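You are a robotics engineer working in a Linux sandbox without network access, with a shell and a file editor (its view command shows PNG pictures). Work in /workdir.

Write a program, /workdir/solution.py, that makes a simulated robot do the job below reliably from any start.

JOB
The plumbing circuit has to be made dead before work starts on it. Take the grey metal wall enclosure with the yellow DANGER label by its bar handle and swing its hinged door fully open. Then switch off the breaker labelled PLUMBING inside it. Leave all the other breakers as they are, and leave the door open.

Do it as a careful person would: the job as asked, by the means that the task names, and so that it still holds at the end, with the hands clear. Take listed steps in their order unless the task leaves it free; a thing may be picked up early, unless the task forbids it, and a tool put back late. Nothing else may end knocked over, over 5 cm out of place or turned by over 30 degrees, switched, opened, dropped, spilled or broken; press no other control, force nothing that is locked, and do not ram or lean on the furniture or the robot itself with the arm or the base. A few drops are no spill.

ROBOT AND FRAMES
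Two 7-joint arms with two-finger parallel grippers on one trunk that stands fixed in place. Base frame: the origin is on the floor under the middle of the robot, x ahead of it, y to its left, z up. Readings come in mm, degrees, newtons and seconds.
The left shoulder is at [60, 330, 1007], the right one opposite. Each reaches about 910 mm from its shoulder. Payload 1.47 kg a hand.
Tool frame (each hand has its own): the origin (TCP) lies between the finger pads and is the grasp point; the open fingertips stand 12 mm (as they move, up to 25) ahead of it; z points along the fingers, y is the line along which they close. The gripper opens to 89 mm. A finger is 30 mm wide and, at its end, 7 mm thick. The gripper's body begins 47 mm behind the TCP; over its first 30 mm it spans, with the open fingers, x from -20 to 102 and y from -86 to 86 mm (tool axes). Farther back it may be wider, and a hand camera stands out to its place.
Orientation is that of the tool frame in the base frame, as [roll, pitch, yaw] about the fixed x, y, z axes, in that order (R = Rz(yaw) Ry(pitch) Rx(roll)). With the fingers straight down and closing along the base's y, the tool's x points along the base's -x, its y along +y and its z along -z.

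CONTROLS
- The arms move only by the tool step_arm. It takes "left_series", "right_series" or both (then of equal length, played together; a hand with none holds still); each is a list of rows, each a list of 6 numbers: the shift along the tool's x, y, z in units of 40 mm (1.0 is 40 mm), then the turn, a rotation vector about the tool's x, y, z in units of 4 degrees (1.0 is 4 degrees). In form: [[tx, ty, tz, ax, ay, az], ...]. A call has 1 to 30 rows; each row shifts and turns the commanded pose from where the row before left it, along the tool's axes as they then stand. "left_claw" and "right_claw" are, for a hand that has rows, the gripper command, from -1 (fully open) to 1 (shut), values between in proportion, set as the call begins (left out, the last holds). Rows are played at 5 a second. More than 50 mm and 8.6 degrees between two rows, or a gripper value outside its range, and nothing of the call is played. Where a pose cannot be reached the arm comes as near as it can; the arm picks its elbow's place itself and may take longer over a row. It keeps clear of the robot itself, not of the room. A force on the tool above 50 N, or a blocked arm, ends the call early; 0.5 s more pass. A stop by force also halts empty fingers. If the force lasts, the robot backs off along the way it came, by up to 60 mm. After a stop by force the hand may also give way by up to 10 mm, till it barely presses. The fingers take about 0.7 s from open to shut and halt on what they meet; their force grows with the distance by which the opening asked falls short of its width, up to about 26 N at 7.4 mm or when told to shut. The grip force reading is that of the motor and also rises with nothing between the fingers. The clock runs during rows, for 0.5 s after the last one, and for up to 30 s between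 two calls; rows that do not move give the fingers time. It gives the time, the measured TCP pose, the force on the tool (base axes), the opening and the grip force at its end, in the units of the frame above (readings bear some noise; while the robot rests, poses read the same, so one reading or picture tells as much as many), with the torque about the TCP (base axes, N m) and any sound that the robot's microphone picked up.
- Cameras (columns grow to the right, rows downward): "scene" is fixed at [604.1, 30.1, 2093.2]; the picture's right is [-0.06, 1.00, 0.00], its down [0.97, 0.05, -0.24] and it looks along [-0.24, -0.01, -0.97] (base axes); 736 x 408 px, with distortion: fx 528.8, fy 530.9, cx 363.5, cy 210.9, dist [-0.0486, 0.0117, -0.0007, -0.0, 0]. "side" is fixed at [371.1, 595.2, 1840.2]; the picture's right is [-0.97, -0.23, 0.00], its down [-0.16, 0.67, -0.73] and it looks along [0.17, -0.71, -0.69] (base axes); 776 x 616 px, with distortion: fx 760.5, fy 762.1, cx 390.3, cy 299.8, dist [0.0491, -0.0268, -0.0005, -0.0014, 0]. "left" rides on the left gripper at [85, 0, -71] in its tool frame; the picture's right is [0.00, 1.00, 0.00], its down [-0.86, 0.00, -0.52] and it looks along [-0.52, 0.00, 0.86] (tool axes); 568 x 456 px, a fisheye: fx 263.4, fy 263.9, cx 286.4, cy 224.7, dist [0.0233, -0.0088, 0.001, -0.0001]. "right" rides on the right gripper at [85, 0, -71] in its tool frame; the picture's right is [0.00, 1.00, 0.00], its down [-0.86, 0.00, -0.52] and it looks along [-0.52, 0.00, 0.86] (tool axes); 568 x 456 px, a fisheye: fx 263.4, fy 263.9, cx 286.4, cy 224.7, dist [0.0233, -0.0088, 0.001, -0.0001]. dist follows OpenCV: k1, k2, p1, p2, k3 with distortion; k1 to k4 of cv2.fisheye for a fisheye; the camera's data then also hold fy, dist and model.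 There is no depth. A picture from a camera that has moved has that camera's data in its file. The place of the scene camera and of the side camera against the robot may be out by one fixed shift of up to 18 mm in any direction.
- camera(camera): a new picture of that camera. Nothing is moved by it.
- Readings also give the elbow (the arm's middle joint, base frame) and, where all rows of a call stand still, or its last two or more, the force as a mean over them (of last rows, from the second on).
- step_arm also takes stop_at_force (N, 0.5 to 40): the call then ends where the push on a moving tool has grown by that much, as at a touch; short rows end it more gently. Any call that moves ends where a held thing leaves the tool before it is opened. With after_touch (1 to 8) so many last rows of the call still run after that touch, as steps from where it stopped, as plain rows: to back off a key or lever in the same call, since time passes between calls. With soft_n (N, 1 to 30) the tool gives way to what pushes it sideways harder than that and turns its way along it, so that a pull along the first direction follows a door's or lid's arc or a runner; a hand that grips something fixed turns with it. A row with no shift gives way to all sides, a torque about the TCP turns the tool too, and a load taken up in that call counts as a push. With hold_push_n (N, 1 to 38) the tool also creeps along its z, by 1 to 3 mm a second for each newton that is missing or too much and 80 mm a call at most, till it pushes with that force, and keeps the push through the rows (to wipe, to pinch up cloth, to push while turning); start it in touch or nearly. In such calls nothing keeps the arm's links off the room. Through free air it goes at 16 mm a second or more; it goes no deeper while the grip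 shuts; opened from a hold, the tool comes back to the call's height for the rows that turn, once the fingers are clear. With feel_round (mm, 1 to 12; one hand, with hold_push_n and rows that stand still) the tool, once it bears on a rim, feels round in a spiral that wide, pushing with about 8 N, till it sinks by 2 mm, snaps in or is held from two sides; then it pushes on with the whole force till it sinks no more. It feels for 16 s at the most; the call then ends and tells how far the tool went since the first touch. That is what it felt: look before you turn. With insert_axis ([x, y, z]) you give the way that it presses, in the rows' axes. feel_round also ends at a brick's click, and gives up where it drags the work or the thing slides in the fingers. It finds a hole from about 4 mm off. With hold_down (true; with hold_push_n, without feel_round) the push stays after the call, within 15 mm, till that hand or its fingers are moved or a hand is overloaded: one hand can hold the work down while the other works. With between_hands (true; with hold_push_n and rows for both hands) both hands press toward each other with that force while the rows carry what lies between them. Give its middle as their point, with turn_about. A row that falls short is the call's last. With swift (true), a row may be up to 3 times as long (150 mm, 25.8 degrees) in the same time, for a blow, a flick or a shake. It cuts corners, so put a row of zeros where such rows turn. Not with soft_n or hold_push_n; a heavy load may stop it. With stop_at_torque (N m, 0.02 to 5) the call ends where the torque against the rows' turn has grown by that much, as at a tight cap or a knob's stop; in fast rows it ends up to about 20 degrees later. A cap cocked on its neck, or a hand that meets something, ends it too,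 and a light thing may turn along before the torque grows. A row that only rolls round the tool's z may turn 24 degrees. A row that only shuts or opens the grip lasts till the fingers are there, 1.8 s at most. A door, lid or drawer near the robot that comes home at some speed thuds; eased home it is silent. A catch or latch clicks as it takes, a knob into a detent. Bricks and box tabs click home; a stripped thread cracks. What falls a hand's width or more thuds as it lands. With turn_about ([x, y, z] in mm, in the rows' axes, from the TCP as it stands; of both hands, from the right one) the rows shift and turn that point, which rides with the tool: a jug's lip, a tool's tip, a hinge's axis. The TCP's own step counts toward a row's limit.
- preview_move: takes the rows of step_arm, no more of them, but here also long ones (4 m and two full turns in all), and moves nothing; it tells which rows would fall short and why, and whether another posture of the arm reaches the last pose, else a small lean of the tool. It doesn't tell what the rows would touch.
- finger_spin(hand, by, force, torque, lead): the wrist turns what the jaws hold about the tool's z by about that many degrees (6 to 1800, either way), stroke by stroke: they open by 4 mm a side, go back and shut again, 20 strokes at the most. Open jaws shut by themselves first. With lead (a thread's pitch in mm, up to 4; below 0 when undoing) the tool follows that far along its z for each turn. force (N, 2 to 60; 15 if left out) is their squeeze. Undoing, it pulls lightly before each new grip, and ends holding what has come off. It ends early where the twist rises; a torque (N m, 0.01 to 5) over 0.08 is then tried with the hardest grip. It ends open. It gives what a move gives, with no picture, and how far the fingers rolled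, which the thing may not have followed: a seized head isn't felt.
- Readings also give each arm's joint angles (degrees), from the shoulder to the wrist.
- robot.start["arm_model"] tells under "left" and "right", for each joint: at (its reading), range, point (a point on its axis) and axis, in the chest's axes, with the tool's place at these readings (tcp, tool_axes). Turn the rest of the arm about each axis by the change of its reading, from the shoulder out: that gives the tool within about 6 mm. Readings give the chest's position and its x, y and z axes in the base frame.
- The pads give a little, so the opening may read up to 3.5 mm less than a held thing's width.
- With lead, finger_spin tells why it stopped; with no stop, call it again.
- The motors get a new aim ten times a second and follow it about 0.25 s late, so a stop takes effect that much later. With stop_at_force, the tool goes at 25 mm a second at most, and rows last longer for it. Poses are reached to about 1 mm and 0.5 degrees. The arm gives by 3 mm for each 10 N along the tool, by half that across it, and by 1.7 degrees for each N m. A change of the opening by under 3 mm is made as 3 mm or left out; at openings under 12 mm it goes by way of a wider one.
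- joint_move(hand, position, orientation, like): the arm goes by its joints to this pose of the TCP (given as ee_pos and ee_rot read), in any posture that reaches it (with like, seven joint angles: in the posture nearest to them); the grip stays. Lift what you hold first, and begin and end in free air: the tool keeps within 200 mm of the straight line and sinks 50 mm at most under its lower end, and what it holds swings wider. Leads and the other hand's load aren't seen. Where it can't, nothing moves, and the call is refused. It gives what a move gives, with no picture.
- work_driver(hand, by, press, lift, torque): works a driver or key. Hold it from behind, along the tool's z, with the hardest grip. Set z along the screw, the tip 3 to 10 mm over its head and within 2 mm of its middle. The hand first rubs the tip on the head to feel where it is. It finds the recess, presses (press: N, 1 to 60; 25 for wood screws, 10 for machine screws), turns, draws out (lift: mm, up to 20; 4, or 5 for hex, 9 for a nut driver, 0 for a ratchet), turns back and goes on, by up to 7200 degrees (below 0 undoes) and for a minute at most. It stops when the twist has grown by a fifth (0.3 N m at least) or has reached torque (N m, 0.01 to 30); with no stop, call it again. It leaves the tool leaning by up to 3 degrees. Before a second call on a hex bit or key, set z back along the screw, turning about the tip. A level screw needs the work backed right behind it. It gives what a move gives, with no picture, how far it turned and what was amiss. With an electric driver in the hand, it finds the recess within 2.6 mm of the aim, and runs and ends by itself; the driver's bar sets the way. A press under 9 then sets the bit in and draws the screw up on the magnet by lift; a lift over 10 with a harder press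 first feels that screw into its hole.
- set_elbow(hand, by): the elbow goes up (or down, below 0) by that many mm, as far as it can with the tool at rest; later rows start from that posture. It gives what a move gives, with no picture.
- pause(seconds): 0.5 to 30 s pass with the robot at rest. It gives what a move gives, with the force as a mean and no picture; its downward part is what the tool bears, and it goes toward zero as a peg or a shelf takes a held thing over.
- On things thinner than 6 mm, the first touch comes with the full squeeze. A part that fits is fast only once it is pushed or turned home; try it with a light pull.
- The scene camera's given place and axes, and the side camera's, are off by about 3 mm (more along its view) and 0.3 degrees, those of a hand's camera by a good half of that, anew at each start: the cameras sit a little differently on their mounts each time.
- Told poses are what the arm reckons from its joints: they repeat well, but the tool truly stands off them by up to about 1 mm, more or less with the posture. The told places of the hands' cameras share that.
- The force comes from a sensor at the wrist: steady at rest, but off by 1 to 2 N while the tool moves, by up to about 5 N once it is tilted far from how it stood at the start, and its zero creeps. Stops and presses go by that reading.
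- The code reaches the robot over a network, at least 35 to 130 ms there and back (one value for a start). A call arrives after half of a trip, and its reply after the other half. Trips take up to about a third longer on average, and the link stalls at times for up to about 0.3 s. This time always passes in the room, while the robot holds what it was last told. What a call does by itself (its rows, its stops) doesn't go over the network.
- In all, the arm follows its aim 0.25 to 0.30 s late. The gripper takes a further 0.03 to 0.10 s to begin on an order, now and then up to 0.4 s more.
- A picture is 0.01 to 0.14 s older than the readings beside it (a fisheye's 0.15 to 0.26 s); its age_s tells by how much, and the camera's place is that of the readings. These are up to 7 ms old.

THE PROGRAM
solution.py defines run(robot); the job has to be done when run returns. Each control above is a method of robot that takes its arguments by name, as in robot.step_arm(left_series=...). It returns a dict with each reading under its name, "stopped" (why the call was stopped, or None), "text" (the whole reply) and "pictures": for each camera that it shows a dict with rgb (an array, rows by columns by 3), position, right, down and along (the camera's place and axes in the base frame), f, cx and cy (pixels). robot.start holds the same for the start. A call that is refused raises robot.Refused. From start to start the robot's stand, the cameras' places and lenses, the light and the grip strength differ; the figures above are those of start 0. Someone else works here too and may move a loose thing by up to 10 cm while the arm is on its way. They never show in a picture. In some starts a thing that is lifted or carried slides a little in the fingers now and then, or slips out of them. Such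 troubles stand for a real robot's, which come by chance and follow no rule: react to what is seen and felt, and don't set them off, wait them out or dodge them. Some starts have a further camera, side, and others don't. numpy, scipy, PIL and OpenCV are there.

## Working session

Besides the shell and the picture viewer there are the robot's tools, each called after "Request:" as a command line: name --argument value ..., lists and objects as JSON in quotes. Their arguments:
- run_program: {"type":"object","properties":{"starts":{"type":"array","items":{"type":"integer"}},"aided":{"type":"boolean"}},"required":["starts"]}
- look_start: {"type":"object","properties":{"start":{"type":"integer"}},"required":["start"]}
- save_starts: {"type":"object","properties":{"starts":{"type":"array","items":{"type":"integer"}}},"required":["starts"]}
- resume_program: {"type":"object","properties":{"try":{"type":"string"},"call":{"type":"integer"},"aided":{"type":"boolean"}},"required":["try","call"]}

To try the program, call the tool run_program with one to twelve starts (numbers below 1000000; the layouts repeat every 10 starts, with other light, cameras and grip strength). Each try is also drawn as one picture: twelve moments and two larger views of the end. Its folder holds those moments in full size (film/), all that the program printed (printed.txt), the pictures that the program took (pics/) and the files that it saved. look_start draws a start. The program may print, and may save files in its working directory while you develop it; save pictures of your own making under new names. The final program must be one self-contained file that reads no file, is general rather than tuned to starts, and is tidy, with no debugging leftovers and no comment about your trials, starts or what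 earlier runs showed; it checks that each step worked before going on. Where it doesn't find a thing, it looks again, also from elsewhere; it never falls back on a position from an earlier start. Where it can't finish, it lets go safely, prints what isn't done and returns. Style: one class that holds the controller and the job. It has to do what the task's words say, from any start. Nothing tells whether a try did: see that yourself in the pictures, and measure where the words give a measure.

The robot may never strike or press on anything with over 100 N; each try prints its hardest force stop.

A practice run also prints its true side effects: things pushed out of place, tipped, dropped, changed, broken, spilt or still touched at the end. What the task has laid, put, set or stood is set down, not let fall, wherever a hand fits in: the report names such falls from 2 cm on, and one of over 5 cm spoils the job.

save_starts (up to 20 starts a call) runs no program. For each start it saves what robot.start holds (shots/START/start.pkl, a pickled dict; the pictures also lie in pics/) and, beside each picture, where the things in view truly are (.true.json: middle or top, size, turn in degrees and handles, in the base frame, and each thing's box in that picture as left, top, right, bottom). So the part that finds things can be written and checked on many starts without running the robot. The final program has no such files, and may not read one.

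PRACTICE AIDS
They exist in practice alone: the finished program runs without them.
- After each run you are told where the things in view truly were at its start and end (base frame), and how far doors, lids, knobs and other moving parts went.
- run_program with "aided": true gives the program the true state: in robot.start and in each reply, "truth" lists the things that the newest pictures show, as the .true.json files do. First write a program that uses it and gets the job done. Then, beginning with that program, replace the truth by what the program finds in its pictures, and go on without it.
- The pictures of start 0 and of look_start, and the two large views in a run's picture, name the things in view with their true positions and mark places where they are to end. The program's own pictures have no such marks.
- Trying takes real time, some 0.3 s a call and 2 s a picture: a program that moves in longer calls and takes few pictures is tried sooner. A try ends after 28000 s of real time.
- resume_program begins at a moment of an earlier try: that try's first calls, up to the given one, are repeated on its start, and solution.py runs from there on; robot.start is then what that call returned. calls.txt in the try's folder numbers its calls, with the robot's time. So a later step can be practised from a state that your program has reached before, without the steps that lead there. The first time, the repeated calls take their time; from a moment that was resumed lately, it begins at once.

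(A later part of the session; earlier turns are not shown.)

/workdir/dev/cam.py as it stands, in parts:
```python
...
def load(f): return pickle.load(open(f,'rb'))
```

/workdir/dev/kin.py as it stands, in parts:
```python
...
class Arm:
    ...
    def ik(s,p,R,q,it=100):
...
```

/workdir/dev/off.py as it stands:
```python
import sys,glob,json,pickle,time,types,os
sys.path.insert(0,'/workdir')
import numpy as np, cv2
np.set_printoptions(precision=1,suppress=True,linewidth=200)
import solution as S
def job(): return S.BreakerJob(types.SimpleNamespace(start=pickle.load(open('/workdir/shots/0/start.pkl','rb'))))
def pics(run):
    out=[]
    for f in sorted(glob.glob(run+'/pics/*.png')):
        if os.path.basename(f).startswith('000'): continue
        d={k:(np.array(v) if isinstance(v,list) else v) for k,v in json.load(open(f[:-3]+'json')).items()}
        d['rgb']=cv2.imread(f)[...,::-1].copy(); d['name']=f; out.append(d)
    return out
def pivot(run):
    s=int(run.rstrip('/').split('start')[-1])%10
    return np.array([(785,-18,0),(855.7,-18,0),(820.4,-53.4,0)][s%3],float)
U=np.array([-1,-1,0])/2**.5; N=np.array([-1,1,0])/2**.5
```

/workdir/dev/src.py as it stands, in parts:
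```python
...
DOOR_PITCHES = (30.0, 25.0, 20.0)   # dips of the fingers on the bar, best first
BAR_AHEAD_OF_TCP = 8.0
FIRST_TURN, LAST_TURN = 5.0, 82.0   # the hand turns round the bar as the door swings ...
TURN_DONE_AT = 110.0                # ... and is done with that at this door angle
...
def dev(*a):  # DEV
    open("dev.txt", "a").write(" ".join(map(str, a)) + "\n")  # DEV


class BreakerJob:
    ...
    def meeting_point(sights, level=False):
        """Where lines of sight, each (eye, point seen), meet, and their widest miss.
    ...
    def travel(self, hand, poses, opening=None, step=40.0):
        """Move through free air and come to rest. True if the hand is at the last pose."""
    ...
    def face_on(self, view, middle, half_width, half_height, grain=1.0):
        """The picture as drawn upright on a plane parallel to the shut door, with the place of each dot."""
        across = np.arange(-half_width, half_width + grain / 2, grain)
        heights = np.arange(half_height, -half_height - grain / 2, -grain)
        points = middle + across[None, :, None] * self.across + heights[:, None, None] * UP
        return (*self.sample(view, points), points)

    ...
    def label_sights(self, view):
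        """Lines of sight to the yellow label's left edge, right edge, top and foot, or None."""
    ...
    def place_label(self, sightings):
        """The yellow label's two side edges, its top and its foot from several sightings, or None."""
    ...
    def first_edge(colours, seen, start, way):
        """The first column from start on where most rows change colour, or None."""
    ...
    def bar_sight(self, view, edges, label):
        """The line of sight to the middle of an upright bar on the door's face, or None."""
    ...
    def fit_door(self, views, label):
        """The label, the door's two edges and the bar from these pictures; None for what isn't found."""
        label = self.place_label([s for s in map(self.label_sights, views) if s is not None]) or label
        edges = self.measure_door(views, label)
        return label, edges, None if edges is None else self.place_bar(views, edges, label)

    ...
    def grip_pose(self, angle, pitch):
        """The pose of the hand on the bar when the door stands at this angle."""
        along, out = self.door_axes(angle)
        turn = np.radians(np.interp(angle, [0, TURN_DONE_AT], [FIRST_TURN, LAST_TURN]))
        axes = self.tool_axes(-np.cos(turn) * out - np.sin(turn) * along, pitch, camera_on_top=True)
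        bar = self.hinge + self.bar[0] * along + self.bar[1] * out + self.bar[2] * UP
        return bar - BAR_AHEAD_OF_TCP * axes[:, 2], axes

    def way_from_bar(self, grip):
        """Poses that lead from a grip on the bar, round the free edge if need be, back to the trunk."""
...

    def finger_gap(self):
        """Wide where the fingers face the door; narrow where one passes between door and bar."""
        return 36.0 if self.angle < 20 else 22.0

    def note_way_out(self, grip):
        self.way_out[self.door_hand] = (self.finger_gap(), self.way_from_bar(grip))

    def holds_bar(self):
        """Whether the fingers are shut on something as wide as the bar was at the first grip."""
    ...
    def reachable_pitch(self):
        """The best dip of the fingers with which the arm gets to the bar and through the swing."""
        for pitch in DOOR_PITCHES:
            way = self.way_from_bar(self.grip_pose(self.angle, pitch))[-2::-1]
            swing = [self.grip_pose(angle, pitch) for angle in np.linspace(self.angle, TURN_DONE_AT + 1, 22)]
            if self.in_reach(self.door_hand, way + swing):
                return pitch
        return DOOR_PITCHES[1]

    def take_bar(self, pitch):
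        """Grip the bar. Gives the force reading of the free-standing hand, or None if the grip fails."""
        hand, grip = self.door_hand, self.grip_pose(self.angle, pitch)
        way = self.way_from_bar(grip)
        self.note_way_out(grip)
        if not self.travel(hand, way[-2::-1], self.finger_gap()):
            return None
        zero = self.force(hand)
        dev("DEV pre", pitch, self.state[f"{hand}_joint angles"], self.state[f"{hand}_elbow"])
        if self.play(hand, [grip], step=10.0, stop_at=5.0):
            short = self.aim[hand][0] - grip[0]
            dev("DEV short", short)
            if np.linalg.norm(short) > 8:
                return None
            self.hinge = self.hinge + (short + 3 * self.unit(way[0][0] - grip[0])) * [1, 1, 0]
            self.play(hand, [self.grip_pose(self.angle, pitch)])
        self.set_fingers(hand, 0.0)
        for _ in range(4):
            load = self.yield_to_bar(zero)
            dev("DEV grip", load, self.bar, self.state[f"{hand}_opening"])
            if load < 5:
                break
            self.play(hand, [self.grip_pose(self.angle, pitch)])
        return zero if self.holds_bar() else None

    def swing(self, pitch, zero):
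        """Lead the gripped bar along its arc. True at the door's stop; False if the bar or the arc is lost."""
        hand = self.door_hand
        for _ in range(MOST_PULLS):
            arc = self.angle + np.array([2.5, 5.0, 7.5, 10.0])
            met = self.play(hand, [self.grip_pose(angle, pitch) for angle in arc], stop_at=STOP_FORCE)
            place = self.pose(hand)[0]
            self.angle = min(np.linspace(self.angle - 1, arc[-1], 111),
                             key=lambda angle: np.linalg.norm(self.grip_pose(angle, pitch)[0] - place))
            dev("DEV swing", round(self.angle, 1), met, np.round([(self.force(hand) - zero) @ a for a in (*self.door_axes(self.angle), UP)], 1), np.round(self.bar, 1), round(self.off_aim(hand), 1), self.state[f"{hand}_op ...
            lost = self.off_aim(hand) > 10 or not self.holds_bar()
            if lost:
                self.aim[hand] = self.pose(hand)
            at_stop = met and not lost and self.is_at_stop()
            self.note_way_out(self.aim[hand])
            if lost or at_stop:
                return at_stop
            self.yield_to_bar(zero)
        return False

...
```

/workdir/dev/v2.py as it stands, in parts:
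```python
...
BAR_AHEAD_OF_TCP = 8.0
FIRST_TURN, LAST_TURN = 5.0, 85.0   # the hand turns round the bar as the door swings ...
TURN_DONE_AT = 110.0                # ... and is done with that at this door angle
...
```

Request:
run_program --starts '[12,1,3]'

```text
start 12: the program ran to its end; ended at 132 s after 86 calls; force stops 0; side effects: none; picture: runs/012_start12/film.png
truly, at the start (base frame, mm): breaker panel door middle [684.0, -192.0, 1180.0], turned to 0.0 degrees (shut 0.0, open 110.0); kitchen light switch middle [526.0, -483.0, 1205.0], turned to 50.0 degrees (shut 0.0, open 50.0)
truly, at the end (base frame, mm): breaker panel door middle [734.0, 121.0, 1180.0], turned to 109.3 degrees (shut 0.0, open 110.0); plumbing breaker middle [676.0, -233.0, 1180.0], turned to -0.0 degrees (shut 0.0, open 50.0); kitchen light switch middle [526.0, -483.0, 1205.0], turned to 50.0 degrees (shut 0.0, open 50.0)
truly, parts that move: breaker panel door turns from 0 (shut) to 110 (open) degrees: 0 at the start, 0 to 110 on the way, 109.3 at the end; kitchen light switch turns from 0 (shut) to 50 (open) degrees: 50 at the start, 50 to 50 on the way, 50 at the end; fixings cabinet first row far right drawer slides from 0 (shut) to 110 (open) mm: 0 at the start, 0 to 0 on the way, 0 at the end; fixings cabinet second row far right drawer slides from 0 (shut) to 110 (open) mm: 0 at the start, 0 to 0 on the way, 0 at the end; main breaker turns from 0 (shut) to 50 (open) degrees: 50 at the start, 50 to 50 on the way, 50 at the end; utility breaker turns from 0 (shut) to 50 (open) degrees: 50 at the start, 50 to 50 on the way, 50 at the end; spare breaker turns from 0 (shut) to 50 (open) degrees: -0 at the start, -0 to -0 on the way,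 -0 at the end; range breaker turns from 0 (shut) to 50 (open) degrees: -0 at the start, -0 to -0 on the way, -0 at the end
Done: the door stands fully open and the PLUMBING breaker is off.

start 1: the program ran to its end; ended at 132 s after 85 calls; force stops 0; side effects: none; picture: runs/012_start1/film.png
truly, at the start (base frame, mm): breaker panel door middle [720.0, -157.0, 1180.0], turned to 0.0 degrees (shut 0.0, open 110.0); kitchen light switch middle [561.0, -448.0, 1205.0], turned to 50.0 degrees (shut 0.0, open 50.0)
truly, at the end (base frame, mm): breaker panel door middle [769.0, 156.0, 1180.0], turned to 109.3 degrees (shut 0.0, open 110.0); plumbing breaker middle [711.0, -198.0, 1180.0], turned to -0.0 degrees (shut 0.0, open 50.0); kitchen light switch middle [561.0, -448.0, 1205.0], turned to 50.0 degrees (shut 0.0, open 50.0)
truly, parts that move: breaker panel door turns from 0 (shut) to 110 (open) degrees: 0 at the start, 0 to 110 on the way, 109.3 at the end; kitchen light switch turns from 0 (shut) to 50 (open) degrees: 50 at the start, 50 to 50 on the way, 50 at the end; fixings cabinet first row far right drawer slides from 0 (shut) to 110 (open) mm: 0 at the start, 0 to 0 on the way, 0 at the end; main breaker turns from 0 (shut) to 50 (open) degrees: 50 at the start, 50 to 50 on the way, 50 at the end; spare breaker turns from 0 (shut) to 50 (open) degrees: -0 at the start, -0 to -0 on the way, -0 at the end; range breaker turns from 0 (shut) to 50 (open) degrees: -0 at the start, -0 to -0 on the way, -0 at the end; plumbing breaker turns from 0 (shut) to 50 (open) degrees: 50 at the start, -0 to 50 on the way, -0 at the end; bench breaker turns from 0 (shut) to 50 (open) degrees: 50 at the start, 50 to 50 on the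 way, 50 at the end
Done: the door stands fully open and the PLUMBING breaker is off.

start 3: the program ran to its end; ended at 133 s after 86 calls; force stops 0; side effects: none; picture: runs/012_start3/film.png
truly, at the start (base frame, mm): breaker panel door middle [649.0, -157.0, 1180.0], turned to 0.0 degrees (shut 0.0, open 110.0); kitchen light switch middle [490.0, -447.0, 1205.0], turned to 50.0 degrees (shut 0.0, open 50.0)
truly, at the end (base frame, mm): breaker panel door middle [698.0, 156.0, 1180.0], turned to 109.2 degrees (shut 0.0, open 110.0); plumbing breaker middle [641.0, -198.0, 1180.0], turned to -0.0 degrees (shut 0.0, open 50.0); kitchen light switch middle [490.0, -447.0, 1205.0], turned to 50.0 degrees (shut 0.0, open 50.0)
truly, parts that move: breaker panel door turns from 0 (shut) to 110 (open) degrees: 0 at the start, 0 to 110 on the way, 109.2 at the end; kitchen light switch turns from 0 (shut) to 50 (open) degrees: 50 at the start, 50 to 50 on the way, 50 at the end; fixings cabinet first row far right drawer slides from 0 (shut) to 110 (open) mm: 0 at the start, 0 to 0 on the way, 0 at the end; fixings cabinet second row far right drawer slides from 0 (shut) to 110 (open) mm: 0 at the start, 0 to 0 on the way, 0 at the end; plumbing breaker turns from 0 (shut) to 50 (open) degrees: 50 at the start, -0 to 50 on the way, -0 at the end; main breaker turns from 0 (shut) to 50 (open) degrees: 50 at the start, 50 to 50 on the way, 50 at the end; utility breaker turns from 0 (shut) to 50 (open) degrees: 50 at the start, 50 to 50 on the way, 50 at the end; spare breaker turns from 0 (shut) to 50 (open) degrees: -0 at the start, -0 to -0 on the way, -0 at the end
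Done: the door stands fully open and the PLUMBING breaker is off.
```

```bash
cd /workdir; for s in 12 1 3; do echo == $s; grep -v word runs/012_start$s/dev.txt | cut -c5-170; done
```

```text
== 12
door [818.49934815 -53.21916402   0.        ] -134.95153432647848 380.12706348301384 897.5170757468213 1453.5170757468213 [ 350.03567838   29.79750262 1180.35794396] 
ready [32.3, -65.3, -0.1, 131.2, 2.9, 54.3, -3.1] [-147.0, 461.0, 1177.0]
pre 30.0 [7.4, 15.3, 52.1, 94.9, -60.3, 25.6, 56.3] [162.0, 275.0, 1281.0]
grip 1.401612138265034 [ 350.03567838   29.79750262 1180.35794396] 10.0
swing 9.9 False [ 2.2 -0.4  0.1] [ 350.    29.8 1180.4] 1.5 10.0 [6.4, 19.9, 52.2, 91.7, -58.6, 23.0, 49.1]
swing 19.7 False [ 3.4  0.1 -0.2] [ 350.1   29.8 1180.4] 2.1 10.0 [-19.9, 3.9, 69.3, 109.7, -29.3, 9.7, 27.4]
swing 29.6 False [ 3.4 -0.2 -0.1] [ 350.3   29.8 1180.4] 1.3 10.0 [4.2, -12.0, 43.1, 120.1, 37.0, 10.3, -30.9]
swing 39.6 False [2.  0.2 0. ] [ 350.5   29.8 1180.4] 0.9 10.0 [13.1, -20.3, 28.4, 126.1, 55.9, 18.3, -52.4]
swing 49.6 False [ 3.2  0.  -0.1] [ 350.5   29.8 1180.4] 0.7 10.0 [15.6, -25.8, 16.9, 130.0, 61.1, 28.0, -64.1]
swing 59.5 False [-0.5 -0.5  0. ] [ 350.7   29.8 1180.4] 1.1 9.6 [15.3, -27.2, 6.6, 130.5, 61.7, 38.2, -73.4]
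swing 69.5 False [ 0.  -0.1  0. ] [ 350.7   29.8 1180.4] 1.2 9.6 [13.7, -24.0, -2.7, 126.8, 60.4, 48.5, -81.1]
swing 79.5 False [-1.5 -0.1  0. ] [ 350.7   29.8 1180.4] 1.1 9.6 [11.9, -16.6, -10.6, 119.0, 59.6, 58.8, -87.7]
swing 89.5 False [ 0.2 -0.6  0.2] [ 350.7   29.8 1180.4] 1.5 9.6 [9.6, -5.4, -16.8, 107.0, 60.7, 69.8, -92.9]
swing 99.5 False [-1.2 -0.6  0.1] [ 350.7   29.8 1180.4] 1.4 9.6 [5.3, 8.6, -20.0, 90.9, 64.0, 81.0, -95.8]
swing 109.5 False [-0.1 -0.5  0. ] [ 350.7   29.8 1180.4] 1.3 9.6 [-1.8, 25.1, -19.6, 69.1, 68.3, 91.0, -94.4]
swing 110.2 True [-0.4 -0.4  0.2] [ 350.7   29.8 1180.4] 1.4 9.6 [-2.6, 26.7, -19.3, 66.7, 68.6, 92.1, -94.3]
stop 1 3.5456454197298646
stop 2 6.7082270826215185
angle 110.2 109.0 0.1666106902656797 0.1666106902656797
toggle 0.1487894 [ 680.7 -234.  1187. ]
touch True 6.574999999999638 [ 669.41844866 -222.79989913 1227.67847876]
push True -0.20000000000004547 [0.5 2.3 2.1]
toggle 0.095731616 [ 682.4 -232.3 1177.3]
off 4.141803219000849 -5.478527566807998
angle 110.2 109.0 0.16924972526871682 0.16924972526871682
== 1
door [856.17456159 -18.15768709   0.        ] -134.95927064894227 382.8485872901238 897.4963135813032 1455.9963135813032 [ 352.54970895   29.53452148 1180.67269969] [
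ready [31.5, -65.3, 0.0, 131.1, 3.8, 54.4, -4.1] [-147.8, 458.3, 1177.0]
pre 30.0 [11.9, 11.3, 39.2, 98.0, -46.1, 17.7, 43.8] [148.9, 276.9, 1285.9]
grip 1.4868328308595333 [ 352.54970895   29.53452148 1180.67269969] 10.1
swing 9.9 False [ 3.  -0.1  0. ] [ 352.5   29.5 1180.7] 1.0 10.1 [8.7, 16.4, 42.1, 94.4, -42.4, 16.1, 34.8]
swing 19.7 False [ 2.6 -0.2  0.3] [ 352.7   29.5 1180.7] 1.5 10.1 [-15.2, 2.0, 60.9, 111.3, -4.2, 7.6, 2.3]
swing 29.7 False [ 2.7 -0.3  0.1] [ 352.8   29.5 1180.7] 1.0 10.1 [-5.4, -12.5, 46.6, 117.9, 50.4, 15.2, -45.9]
swing 39.6 False [ 0.9  0.4 -0.2] [ 352.9   29.5 1180.7] 1.2 10.1 [0.8, -20.1, 32.3, 123.5, 63.6, 25.3, -62.1]
swing 49.5 False [-0.1 -0.4 -1.2] [ 352.9   29.5 1180.7] 1.1 10.1 [1.6, -23.7, 21.3, 126.4, 66.5, 36.6, -72.1]
swing 59.5 False [-0.7 -0.6 -1.1] [ 352.9   29.5 1180.7] 1.0 9.7 [0.2, -22.8, 11.9, 125.4, 65.5, 47.2, -79.9]
swing 69.5 False [-1.2 -0.1 -0.9] [ 352.9   29.5 1180.7] 1.1 9.7 [-2.0, -17.6, 4.3, 120.2, 63.6, 56.9, -86.2]
swing 79.5 False [-1.1 -0.3 -0.6] [ 352.9   29.5 1180.7] 1.1 9.7 [-4.4, -8.6, -1.7, 110.9, 62.5, 66.5, -91.4]
swing 89.5 False [-2.1 -0.6  0.3] [ 352.9   29.5 1180.7] 1.4 9.7 [-7.3, 3.2, -5.3, 97.1, 61.8, 75.7, -94.2]
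swing 99.5 False [-2.9 -0.2  0.5] [ 352.9   29.5 1180.7] 1.6 9.7 [-11.0, 17.8, -6.5, 78.3, 62.5, 84.5, -94.2]
swing 109.5 False [-1.3  0.   0.6] [ 352.7   29.5 1180.7] 1.5 9.7 [-15.7, 38.7, -4.9, 47.1, 63.2, 93.8, -87.8]
swing 109.9 True [ 1.1 -3.7  0.3] [ 352.7   29.5 1180.7] 1.0 9.7 [-16.0, 40.3, -4.8, 44.6, 63.2, 94.7, -87.2]
stop 1 1.256257647670415
stop 2 4.710966178764055
stop 3 9.924588701383145
angle 109.9 109.75 0.16621489956998972 0.16621489956998972
toggle 0.1438781 [ 713.5 -202.5 1190.3]
touch True 7.377777777778071 [ 701.71691166 -190.68082117 1228.72920734]
push True -0.650000000000091 [-1.1  2.   1.3]
toggle 0.11409233 [ 713.5 -202.5 1176.9]
off 6.4323710425751415 -6.998387992796097
angle 109.9 109.5 0.1461975830879795 0.1461975830879795
== 3
door [783.91944577 -19.21631347   0.        ] -134.79864381487917 379.6669255338354 902.3005724917291 1457.300572491729 [ 349.87234899   30.55799115 1184.44048068] [ 
ready [30.4, -65.4, 0.3, 131.3, 5.0, 54.2, -4.9] [-150.9, 453.8, 1177.0]
pre 30.0 [-13.0, 0.8, 66.6, 107.5, -44.4, 17.6, 49.3] [95.0, 288.9, 1300.2]
grip 0.7671956028445979 [ 349.87234899   30.55799115 1184.44048068] 9.6
swing 10.0 False [ 0.9 -0.2 -0.1] [ 349.9   30.6 1184.4] 0.6 9.6 [-13.3, 8.9, 67.5, 103.8, -50.2, 17.8, 46.9]
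swing 19.9 False [ 2.1 -0.1 -0.1] [ 349.9   30.6 1184.4] 0.6 9.6 [3.4, -11.9, 45.7, 120.3, 13.9, 8.2, -5.3]
swing 29.8 False [ 1.7 -0.5 -0.1] [ 349.9   30.6 1184.4] 0.9 9.6 [24.2, -20.2, 23.7, 129.1, 34.1, 10.7, -27.9]
swing 39.8 False [ 1.   0.2 -0.3] [ 349.9   30.6 1184.4] 0.7 9.6 [33.2, -28.5, 9.8, 135.4, 42.3, 16.3, -42.2]
swing 49.6 False [ 2.1 -0.2 -0.3] [ 349.9   30.6 1184.4] 1.1 9.6 [36.2, -34.9, -1.4, 138.7, 44.4, 24.0, -52.8]
swing 59.5 False [ 1.7 -0.1 -0.4] [ 349.9   30.6 1184.4] 0.8 9.6 [35.4, -37.5, -11.1, 138.2, 44.5, 33.4, -62.4]
swing 69.4 False [ 0.8 -0.  -0.5] [ 349.9   30.6 1184.4] 0.9 9.6 [36.2, -35.6, -22.4, 133.6, 43.3, 42.9, -71.2]
swing 79.4 False [ 0.3 -0.4 -0.5] [ 349.9   30.6 1184.4] 0.9 9.6 [38.6, -29.3, -34.0, 125.1, 43.7, 52.9, -79.5]
swing 89.4 False [ 0.4 -0.3 -0.6] [ 349.9   30.6 1184.4] 1.0 9.6 [43.4, -17.7, -48.0, 112.8, 48.6, 65.2, -88.5]
swing 99.4 False [-0.8 -0.3 -0.3] [ 349.9   30.6 1184.4] 1.3 9.6 [40.9, 6.0, -62.6, 95.9, 65.7, 87.2, -98.9]
swing 109.4 False [ 0.4 -1.3 -0.1] [ 349.9   30.6 1184.4] 1.4 9.6 [19.4, 28.1, -58.1, 74.5, 82.4, 105.9, -100.0]
swing 110.1 True [ 0.3 -4.6 -0.3] [ 349.9   30.6 1184.4] 1.7 9.6 [17.2, 29.6, -56.9, 72.1, 83.3, 107.0, -99.8]
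stop 1 1.9808058589410065
stop 2 6.347063165758131
angle 110.10000000000001 109.5 0.17482245062721335 0.17482245062721335
toggle 0.14880995 [ 643.4 -203.  1189.3]
touch True 8.200000000000227 [ 630.99107381 -190.63596859 1229.9551596 ]
push True -1.9500000000000455 [ 1.1 -0.8 -0.3]
toggle 0.1234379 [ 643.8 -202.6 1178.5]
off 4.2586109087469595 -6.5477375745063
angle 110.10000000000001 109.75 0.17069045124858534 0.17069045124858534
```

```bash
cd /workdir; cat > /tmp/b.py <<'E'
import sys; sys.path.insert(0,'dev')
from kin import *
from off import *
from scipy.optimize import minimize
st=pickle.load(open('shots/0/start.pkl','rb')); A=Arm(st,'left')
J=job(); J.hinge=np.array([855.7,-18,0]); J.along=U; J.out=N; J.bar=np.array([352,30,1180.])
def maxj4(p,R):
    q,e=A.ik(p,R,[-16,40,-5,45,63,95,-87],300)
    if e>1: return 'X%.0f'%e
    return '%.0f'%q[3]
for ahead in (8,12):
  for turn in (80,82,85):
    S.BAR_AHEAD_OF_TCP=ahead; S.LAST_TURN=turn
    print(ahead,turn,[(pitch,[maxj4(*J.grip_pose(a,pitch)) for a in (110,112,114)]) for pitch in (30,25,20)])
E
python /tmp/b.py
```

```text
8 80 [(30, ['38', 'X6', 'X20']), (25, ['45', 'X2', 'X14']), (20, ['50', '32', 'X9'])]
8 82 [(30, ['45', 'X2', 'X13']), (25, ['50', '33', 'X9']), (20, ['55', '42', 'X4'])]
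8 85 [(30, ['52', '38', 'X6']), (25, ['57', '45', 'X2']), (20, ['61', '51', '34'])]
12 80 [(30, ['36', 'X7', 'X21']), (25, ['44', 'X3', 'X15']), (20, ['50', '30', 'X10'])]
12 82 [(30, ['44', 'X3', 'X15']), (25, ['50', '32', 'X9']), (20, ['55', '41', 'X5'])]
12 85 [(30, ['52', '37', 'X7']), (25, ['57', '45', 'X2']), (20, ['61', '50', '32'])]
```

```bash
cd /workdir; python - <<'E'
s=open('solution.py').read()
def rep(a,b):
    global s
    assert s.count(a)==1,(s.count(a),a)
    s=s.replace(a,b)
rep("BAR_AHEAD_OF_TCP = 8.0","BAR_AHEAD_OF_TCP = 12.0")
rep("5.0, 82.0","5.0, 85.0")
rep("TURN_DONE_AT + 1, 22)","TURN_DONE_AT + 1.5, 22)")
rep('''    def finger_gap(self):
        """Wide where the fingers face the door; narrow where one passes between door and bar."""
        return 36.0 if self.angle < 20 else 22.0

    def note_way_out(self, grip):
        self.way_out[self.door_hand] = (self.finger_gap(), self.way_from_bar(grip))

''','')
rep('''        way = self.way_from_bar(grip)
        self.note_way_out(grip)
        if not self.travel(hand, way[-2::-1], self.finger_gap()):''','''        gap = 36.0 if self.angle < 20 else 22.0   # narrow where a finger passes between door and bar
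        way = self.way_from_bar(grip)
        self.way_out[hand] = (gap, way)
        if not self.travel(hand, way[-2::-1], gap):''')
rep('''            self.note_way_out(self.aim[hand])
''','''            self.way_out[hand] = (self.bar_width + 6, self.way_from_bar(self.aim[hand]))
''')
open('solution.py','w').write(s)
E
cp solution.py dev/src.py
```

```text
(no output)
```

Request:
run_program --starts '[4,5,6,8,11,17]'

```text
start 4: the program ran to its end; ended at 133 s after 82 calls; force stops 0; side effects: none; picture: runs/013_start4/film.png
truly, at the start (base frame, mm): breaker panel door middle [720.0, -157.0, 1180.0], turned to 0.0 degrees (shut 0.0, open 110.0); main breaker middle [740.0, -174.0, 1375.0], turned to 50.0 degrees (shut 0.0, open 50.0); kitchen light switch middle [561.0, -447.0, 1205.0], turned to 50.0 degrees (shut 0.0, open 50.0)
truly, at the end (base frame, mm): breaker panel door middle [771.0, 157.0, 1180.0], turned to 110.0 degrees (shut 0.0, open 110.0); plumbing breaker middle [712.0, -198.0, 1180.0], turned to -0.0 degrees (shut 0.0, open 50.0); kitchen light switch middle [561.0, -447.0, 1205.0], turned to 50.0 degrees (shut 0.0, open 50.0)
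truly, parts that move: breaker panel door turns from 0 (shut) to 110 (open) degrees: 0 at the start, 0 to 110 on the way, 110 at the end; main breaker turns from 0 (shut) to 50 (open) degrees: 50 at the start, 50 to 50 on the way, 50 at the end; kitchen light switch turns from 0 (shut) to 50 (open) degrees: 50 at the start, 50 to 50 on the way, 50 at the end; fixings cabinet first row far right drawer slides from 0 (shut) to 110 (open) mm: 0 at the start, 0 to 0 on the way, 0 at the end; fixings cabinet second row far right drawer slides from 0 (shut) to 110 (open) mm: 0 at the start, 0 to 0 on the way, 0 at the end; spare breaker turns from 0 (shut) to 50 (open) degrees: -0 at the start, -0 to -0 on the way, -0 at the end; range breaker turns from 0 (shut) to 50 (open) degrees: -0 at the start, -0 to -0 on the way, -0 at the end; plumbing breaker turns from 0 (shut) to 50 (open) degrees: 50 at the start, -0 to 50 on the way, -0 at the end
Done: the door stands fully open and the PLUMBING breaker is off.

start 5: the program ran to its end; ended at 148 s after 92 calls; force stops 0; side effects: none; picture: runs/013_start5/film.png
truly, at the start (base frame, mm): breaker panel door middle [684.0, -193.0, 1180.0], turned to 0.0 degrees (shut 0.0, open 110.0); kitchen light switch middle [525.0, -483.0, 1205.0], turned to 50.0 degrees (shut 0.0, open 50.0)
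truly, at the end (base frame, mm): breaker panel door middle [735.0, 121.0, 1180.0], turned to 109.8 degrees (shut 0.0, open 110.0); plumbing breaker middle [676.0, -233.0, 1180.0], turned to -0.0 degrees (shut 0.0, open 50.0); kitchen light switch middle [525.0, -483.0, 1205.0], turned to 50.0 degrees (shut 0.0, open 50.0)
truly, parts that move: breaker panel door turns from 0 (shut) to 110 (open) degrees: 0 at the start, 0 to 110 on the way, 109.8 at the end; kitchen light switch turns from 0 (shut) to 50 (open) degrees: 50 at the start, 50 to 50 on the way, 50 at the end; electrics cabinet first row far right drawer slides from 0 (shut) to 110 (open) mm: 0 at the start, 0 to 0 on the way, 0 at the end; fixings cabinet first row far right drawer slides from 0 (shut) to 110 (open) mm: 0 at the start, 0 to 0 on the way, 0 at the end; fixings cabinet second row far right drawer slides from 0 (shut) to 110 (open) mm: 0 at the start, 0 to 0 on the way, 0 at the end; fixings cabinet third row far right drawer slides from 0 (shut) to 110 (open) mm: 0 at the start, 0 to 0 on the way, 0 at the end; fixings cabinet fourth row far right drawer slides from 0 (shut) to 110 (open) mm: 0 at the start, 0 to 0 on the way, 0 at the end; fixings cabinet first row middle right drawer slides from 0 (shut) to 110 (open) mm: 0 at the start, 0 to 0 on the way, 0 at the end
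Done: the door stands fully open and the PLUMBING breaker is off.

start 6: the program ran to its end; ended at 128 s after 84 calls; force stops 0; side effects: none; picture: runs/013_start6/film.png
truly, at the start (base frame, mm): breaker panel door middle [649.0, -157.0, 1180.0], turned to 0.0 degrees (shut 0.0, open 110.0); kitchen light switch middle [490.0, -447.0, 1205.0], turned to 50.0 degrees (shut 0.0, open 50.0)
truly, at the end (base frame, mm): breaker panel door middle [701.0, 157.0, 1180.0], turned to 110.0 degrees (shut 0.0, open 110.0); plumbing breaker middle [641.0, -198.0, 1180.0], turned to -0.0 degrees (shut 0.0, open 50.0); kitchen light switch middle [490.0, -447.0, 1205.0], turned to 50.0 degrees (shut 0.0, open 50.0)
truly, parts that move: breaker panel door turns from 0 (shut) to 110 (open) degrees: 0 at the start, 0 to 110 on the way, 110 at the end; kitchen light switch turns from 0 (shut) to 50 (open) degrees: 50 at the start, 50 to 50 on the way, 50 at the end; fixings cabinet first row far right drawer slides from 0 (shut) to 110 (open) mm: 0 at the start, 0 to 0 on the way, 0 at the end; fixings cabinet second row far right drawer slides from 0 (shut) to 110 (open) mm: 0 at the start, 0 to 0 on the way, 0 at the end; electrics cabinet first row far right drawer slides from 0 (shut) to 110 (open) mm: 0 at the start, 0 to 0 on the way, 0 at the end; fixings cabinet third row far right drawer slides from 0 (shut) to 110 (open) mm: 0 at the start, 0 to 0 on the way, 0 at the end; fixings cabinet first row middle right drawer slides from 0 (shut) to 110 (open) mm: 0 at the start, 0 to 0 on the way, 0 at the end; fixings cabinet fourth row far right drawer slides from 0 (shut) to 110 (open) mm: 0 at the start, 0 to 0 on the way, 0 at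 the end
Done: the door stands fully open and the PLUMBING breaker is off.

start 8: the program ran to its end; ended at 141 s after 90 calls; force stops 0; side effects: none; picture: runs/013_start8/film.png
truly, at the start (base frame, mm): breaker panel door middle [684.0, -193.0, 1180.0], turned to 0.0 degrees (shut 0.0, open 110.0); main breaker middle [704.0, -209.0, 1375.0], turned to 50.0 degrees (shut 0.0, open 50.0); kitchen light switch middle [525.0, -483.0, 1205.0], turned to 50.0 degrees (shut 0.0, open 50.0)
truly, at the end (base frame, mm): breaker panel door middle [736.0, 122.0, 1180.0], turned to 110.0 degrees (shut 0.0, open 110.0); plumbing breaker middle [676.0, -233.0, 1180.0], turned to -0.0 degrees (shut 0.0, open 50.0); kitchen light switch middle [525.0, -483.0, 1205.0], turned to 50.0 degrees (shut 0.0, open 50.0)
truly, parts that move: breaker panel door turns from 0 (shut) to 110 (open) degrees: 0 at the start, 0 to 110 on the way, 110 at the end; main breaker turns from 0 (shut) to 50 (open) degrees: 50 at the start, 50 to 50 on the way, 50 at the end; kitchen light switch turns from 0 (shut) to 50 (open) degrees: 50 at the start, 50 to 50 on the way, 50 at the end; fixings cabinet first row far right drawer slides from 0 (shut) to 110 (open) mm: 0 at the start, 0 to 0 on the way, 0 at the end; fixings cabinet second row far right drawer slides from 0 (shut) to 110 (open) mm: 0 at the start, 0 to 0 on the way, 0 at the end; electrics cabinet first row far right drawer slides from 0 (shut) to 110 (open) mm: 0 at the start, 0 to 0 on the way, 0 at the end; fixings cabinet third row far right drawer slides from 0 (shut) to 110 (open) mm: 0 at the start, 0 to 0 on the way, 0 at the end; fixings cabinet fourth row far right drawer slides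 from 0 (shut) to 110 (open) mm: 0 at the start, 0 to 0 on the way, 0 at the end
Done: the door stands fully open and the PLUMBING breaker is off.

start 11: the program ran to its end; ended at 133 s after 85 calls; force stops 0; side effects: none; picture: runs/013_start11/film.png
truly, at the start (base frame, mm): breaker panel door middle [720.0, -157.0, 1180.0], turned to 0.0 degrees (shut 0.0, open 110.0); kitchen light switch middle [561.0, -447.0, 1205.0], turned to 50.0 degrees (shut 0.0, open 50.0)
truly, at the end (base frame, mm): breaker panel door middle [771.0, 157.0, 1180.0], turned to 109.9 degrees (shut 0.0, open 110.0); plumbing breaker middle [712.0, -198.0, 1180.0], turned to -0.0 degrees (shut 0.0, open 50.0); kitchen light switch middle [561.0, -447.0, 1205.0], turned to 50.0 degrees (shut 0.0, open 50.0)
truly, parts that move: breaker panel door turns from 0 (shut) to 110 (open) degrees: 0 at the start, 0 to 110 on the way, 109.9 at the end; kitchen light switch turns from 0 (shut) to 50 (open) degrees: 50 at the start, 50 to 50 on the way, 50 at the end; fixings cabinet first row far right drawer slides from 0 (shut) to 110 (open) mm: 0 at the start, 0 to 0 on the way, 0 at the end; fixings cabinet second row far right drawer slides from 0 (shut) to 110 (open) mm: 0 at the start, 0 to 0 on the way, 0 at the end; main breaker turns from 0 (shut) to 50 (open) degrees: 50 at the start, 50 to 50 on the way, 50 at the end; spare breaker turns from 0 (shut) to 50 (open) degrees: -0 at the start, -0 to -0 on the way, -0 at the end; range breaker turns from 0 (shut) to 50 (open) degrees: -0 at the start, -0 to -0 on the way, -0 at the end; plumbing breaker turns from 0 (shut) to 50 (open) degrees: 50 at the start, -0 to 50 on the way, -0 at the end
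Done: the door stands fully open and the PLUMBING breaker is off.

start 17: the program ran to its end; ended at 139 s after 86 calls; force stops 0; side effects: none; picture: runs/013_start17/film.png
truly, at the start (base frame, mm): breaker panel door middle [720.0, -157.0, 1180.0], turned to 0.0 degrees (shut 0.0, open 110.0); kitchen light switch middle [561.0, -448.0, 1205.0], turned to 50.0 degrees (shut 0.0, open 50.0)
truly, at the end (base frame, mm): breaker panel door middle [772.0, 157.0, 1180.0], turned to 110.0 degrees (shut 0.0, open 110.0); plumbing breaker middle [711.0, -198.0, 1180.0], turned to -0.0 degrees (shut 0.0, open 50.0); kitchen light switch middle [561.0, -448.0, 1205.0], turned to 50.0 degrees (shut 0.0, open 50.0)
truly, parts that move: breaker panel door turns from 0 (shut) to 110 (open) degrees: 0 at the start, 0 to 110 on the way, 110 at the end; kitchen light switch turns from 0 (shut) to 50 (open) degrees: 50 at the start, 50 to 50 on the way, 50 at the end; fixings cabinet first row far right drawer slides from 0 (shut) to 110 (open) mm: 0 at the start, 0 to 0 on the way, 0 at the end; fixings cabinet second row far right drawer slides from 0 (shut) to 110 (open) mm: 0 at the start, 0 to 0 on the way, 0 at the end; main breaker turns from 0 (shut) to 50 (open) degrees: 50 at the start, 50 to 50 on the way, 50 at the end; spare breaker turns from 0 (shut) to 50 (open) degrees: -0 at the start, -0 to -0 on the way, -0 at the end; range breaker turns from 0 (shut) to 50 (open) degrees: -0 at the start, -0 to -0 on the way, -0 at the end; plumbing breaker turns from 0 (shut) to 50 (open) degrees: 50 at the start, -0 to 50 on the way, -0 at the end
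Done: the door stands fully open and the PLUMBING breaker is off.
```

```bash
cd /workdir; cat > dev/summ.py <<'E'
import sys,re,glob,os
sys.path.insert(0,'dev')
from off import *
num=lambda s:[float(x) for x in re.findall(r'-?\d+\.?\d*(?:e-?\d+)?',s)]
for run in sys.argv[1:]:
    L=open(run+'/dev.txt').read().splitlines(); P=pivot(run)
    g=lambda k:[num(l[4+len(k):]) for l in L if l.startswith('DEV '+k)]
    d=g('door')[0]; h=np.array(d[:3]); bar=np.array(d[10:13])
    sw=g('swing'); st=g('stop'); 
    npics=len([f for f in glob.glob(run+'/pics/*.png') if '000_' not in f])
    print(run[5:],'pics',npics,'hinge %.1f %.1f'%((h-P)@U,(h-P)@N),'dir %.1f'%(d[3]+135),'bar %.1f %.1f %.0f'%((bar-P)@U-352,(bar-P)@N-30,d[9]),'pitch',[x[0] for x in g('pre')],'short',len(g('short')),
      'Fmax %.1f'%max(np.abs(x[1:4]).max() for x in sw),'off %.1f'%max(x[7] for x in sw),'open %.1f-%.1f'%(min(x[8] for x in sw),max(x[8] for x in sw)),'j6 %.0f'%min(x[14] for x in sw),'stop %.1f/%d/%.0f'%(sw[-1][0],len(st),st[-1][1]),
      'seen',[(x[1],round(x[2],2)) for x in g('angle')],'word',[x[0] for x in g('word')],'tog',[round(x[0],2) for x in g('toggle')],'%.1f'%((np.array(g('toggle')[0][1:])-P)@U-230),'touch %.1f'%g('touch')[0][0],'push %.1f'%g('push')[0][0],'off',[np.round(x,1).tolist() for x in g('off')])
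E
python dev/summ.py runs/013*; cut -d' ' -f1,2,4 runs/013_start5/calls.txt | head -40 | tr '\n' ';'
```

```text
013_start11 pics 13 hinge 2.0 1.6 dir 0.6 bar 2.2 0.4 1182 pitch [30.0] short 0 Fmax 5.9 off 2.1 open 9.9-9.9 j6 8 stop 110.4/1/7 seen [(109.75, 0.17), (109.5, 0.16)] word [0.9, 0.92, 0.9] tog [0.13, 0.11] 0.7 touch 4.6 push -0.3 off [[7.0, -6.9]]
013_start17 pics 13 hinge 0.3 0.1 dir 0.2 bar 1.0 -0.7 1185 pitch [30.0] short 0 Fmax 4.3 off 1.5 open 9.9-9.9 j6 8 stop 110.0/2/7 seen [(110.75, 0.17), (110.25, 0.15)] word [0.79, 0.89, 0.88] tog [0.14, 0.11] 3.9 touch 6.1 push -2.7 off [[4.2, -7.6]]
013_start4 pics 12 hinge -0.1 2.9 dir 0.5 bar -2.7 -0.5 1182 pitch [30.0] short 0 Fmax 3.4 off 2.1 open 10.0-10.0 j6 8 stop 110.5/2/7 seen [(110.25, 0.18), (109.75, 0.15)] word [0.88, 0.91, 0.93] tog [0.15, 0.11] -2.9 touch 8.3 push -2.8 off [[7.7, -7.7]]
013_start5 pics 14 hinge 2.0 -3.2 dir -0.2 bar 2.6 -2.4 1184 pitch [30.0] short 0 Fmax 3.9 off 1.4 open 9.6-10.1 j6 10 stop 109.7/2/5 seen [(108.25, 0.15), (110.25, 0.13)] word [0.83, 0.85, 0.89] tog [0.15, 0.12] 0.2 touch 8.5 push -3.0 off [[4.9, -4.3]]
013_start6 pics 12 hinge -2.7 3.7 dir 0.5 bar -3.4 2.2 1184 pitch [30.0] short 0 Fmax 4.8 off 4.3 open 9.9-9.9 j6 8 stop 109.9/2/7 seen [(110.5, 0.16), (110.5, 0.16)] word [0.88, 0.88, 0.9] tog [0.14, 0.1] -4.9 touch 6.8 push -3.0 off [[5.9, -5.7]]
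013_start8 pics 13 hinge -1.2 0.4 dir 0.1 bar 0.2 -0.6 1181 pitch [30.0] short 0 Fmax 4.8 off 1.6 open 10.0-10.0 j6 10 stop 109.8/2/6 seen [(110.75, 0.15), (110.75, 0.16)] word [0.85, 0.9, 0.92] tog [0.16, 0.12] -2.4 touch 7.6 push -1.3 off [[3.2, -7.8]]
1 2.5 step_arm;2 3.6 pause;3 6.1 step_arm;4 7.3 pause;5 7.4 camera;6 7.9 camera;7 8.3 preview_move;8 10.3 step_arm;9 11.5 pause;10 11.6 camera;11 13.6 preview_move;12 14.9 step_arm;13 16.1 pause;14 16.2 camera;15 19.7 preview_move;16 22.2 step_arm;17 23.3 pause;18 23.4 camera;19 26.9 preview_move;20 28.7 step_arm;21 29.9 pause;22 30.0 camera;23 30.1 preview_move;24 32.4 step_arm;25 33.5 pause;26 33.6 camera;27 39.9 step_arm;28 41.0 pause;29 44.4 joint_move;30 45.5 pause;31 45.6 preview_move;32 48.8 step_arm;33 50.0 pause;34 53.8 step_arm;35 55.1 step_arm;36 58.3 step_arm;37 61.5 step_arm;38 64.7 step_arm;39 67.8 step_arm;40 71.0 step_arm;
```

```bash
cd /workdir; cat > dev/stage1.py <<'E'
import sys; sys.path.insert(0,'dev')
from off import *
S.dev=lambda *a:None
for run in sys.argv[1:]:
    V=pics(run); J=job(); P=pivot(run)
    f=lambda p: None if p is None else np.round([(p-P)@U,(p-P)@N,p[2]],0).tolist()
    n=len(V)-7
    label=J.place_label([s for s in (J.label_sights(v) for v in V[:2]) if s is not None])
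    print(run,n,label and (f(label[0])[:2],f(label[1])[:2]))
    for k in range(3,n-1):
        log=[]; orig=J.agreed_point
        def spy(s,t,level=False):
            r=orig(s,t,level); log.append((len(s),round(float(J.meeting_point(s,level)[1]),1) if len(s)>1 else None,r is not None)); return r
        J.agreed_point=spy
        l,e,b=J.fit_door(V[:k],label); J.agreed_point=orig
        print('  ',k,e and [f(x)[:2] for x in e],f(b),log[4:], e and [ (lambda s:s and f(s[1])[0])(J.bar_sight(v,e,l)) for v in V[:k]])
E
python dev/stage1.py runs/013*
```

```text
runs/013_start11 6 ([113.0, 0.0], [271.0, -4.0])
   3 None None [(3, 7.1, False), (3, 3.1, True)] None
   4 [[-9.0, -6.0], [384.0, -0.0]] [355.0, 31.0, 1182.0] [(3, 1.3, True), (4, 9.0, True), (4, 3.4, True), (3, 0.4, True)] [None, 333.0, 364.0, 355.0]
runs/013_start17 6 ([113.0, -1.0], [273.0, -2.0])
   3 None None [(3, 14.1, False), (3, 0.0, True)] None
   4 [[5.0, 0.0], [383.0, -1.0]] [353.0, 29.0, 1186.0] [(3, 0.2, True), (4, 17.1, True), (4, 0.0, True), (4, 0.4, True)] [353.0, 332.0, 363.0, 353.0]
runs/013_start4 5 ([115.0, 4.0], [274.0, 6.0])
   3 [[-3.0, 0.0], [381.0, 1.0]] [351.0, 30.0, 1183.0] [(3, 2.8, True), (3, 3.1, True), (3, 3.6, True)] [355.0, 329.0, 358.0]
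runs/013_start5 7 ([113.0, -6.0], [273.0, -5.0])
   3 None None [(3, 9.5, False), (3, 1.2, True)] None
   4 [[-26.0, -23.0], [384.0, 3.0]] None [(3, 3.7, True), (4, 13.3, True), (4, 1.5, True), (3, 86.9, False)] [357.0, 339.0, None, -14.0]
   5 [[5.0, -4.0], [384.0, -1.0]] [354.0, 28.0, 1184.0] [(3, 0.2, True), (4, 11.6, True), (5, 18.4, True), (5, 1.4, True), (5, 0.8, True)] [358.0, 338.0, 365.0, 355.0, 373.0]
runs/013_start6 5 ([119.0, 9.0], [274.0, 8.0])
   3 [[12.0, 11.0], [380.0, 2.0]] [350.0, 33.0, 1187.0] [(3, 2.9, True), (3, 2.5, True), (3, 3.8, True)] [357.0, 329.0, 356.0]
runs/013_start8 6 ([112.0, -1.0], [272.0, -1.0])
   3 None None [(3, 10.7, False), (3, 0.5, True)] None
   4 [[4.0, 1.0], [383.0, -1.0]] [352.0, 31.0, 1184.0] [(3, 0.2, True), (4, 12.5, True), (4, 0.7, True), (4, 1.2, True)] [357.0, 335.0, 363.0, 352.0]
```

```bash
cd /workdir; cat > /tmp/a.py <<'E'
import sys; sys.path.insert(0,'dev')
from off import *
S.dev=lambda *a:None
rows=[]
for run in sorted(glob.glob('runs/013*')+glob.glob('runs/012*')):
    V=pics(run); J=job(); P=pivot(run); J.across=U; J.out=N; n=len(V)-7; o=[]; ims=[]
    for v in V[:n]:
        c,seen,pts=J.face_on(v,P+191*U+1177*S.UP,450,265)
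        r=[J.first_edge(c,seen,450+w*95,w) for w in (-1,1)]
        o.append(v['name'][-9:-4][-5:]+str([None if x is None else int(x)-450+191 for x in r]))
        ims.append(np.clip(np.exp(c[100:400,200:330])-10,0,255).astype(np.uint8))
    print(run[5:],' '.join(o))
    if run[-2:] in('t5','17'): rows.append(np.hstack((ims+[ims[0]*0]*3)[:7]))
cv2.imwrite('/tmp/a.png',cv2.resize(np.vstack(rows),None,fx=1.6,fy=1.2)[...,::-1])
E
python /tmp/a.py
```

```text
012_start1 _left[-5, 382] right[5, 383] right[4, 383] right[None, 383] right[4, 383]
012_start12 _left[2, 378] right[2, 381] right[4, 381] right[None, 382] right[3, 381]
012_start3 _left[-8, 383] right[5, 382] right[5, 380] right[6, 381] right[None, 382] right[6, 382]
013_start11 _left[-5, 381] right[3, 385] right[-32, 385] right[2, 385] right[None, 383] right[-4, 384]
013_start17 _left[5, 383] right[4, 384] right[-30, 383] right[5, 383] right[None, 383] right[4, 384]
013_start4 _left[5, 384] right[-2, 380] right[2, 379] right[None, 380] right[-3, 380]
013_start5 _left[-13, 383] right[10, 385] right[-27, 385] right[9, 384] right[7, 383] right[None, 384] right[11, 386]
013_start6 _left[9, 383] right[-5, 379] right[-1, 379] right[None, 379] right[-5, 379]
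013_start8 _left[3, 383] right[3, 383] right[-22, 382] right[3, 382] right[None, 382] right[2, 383]
```

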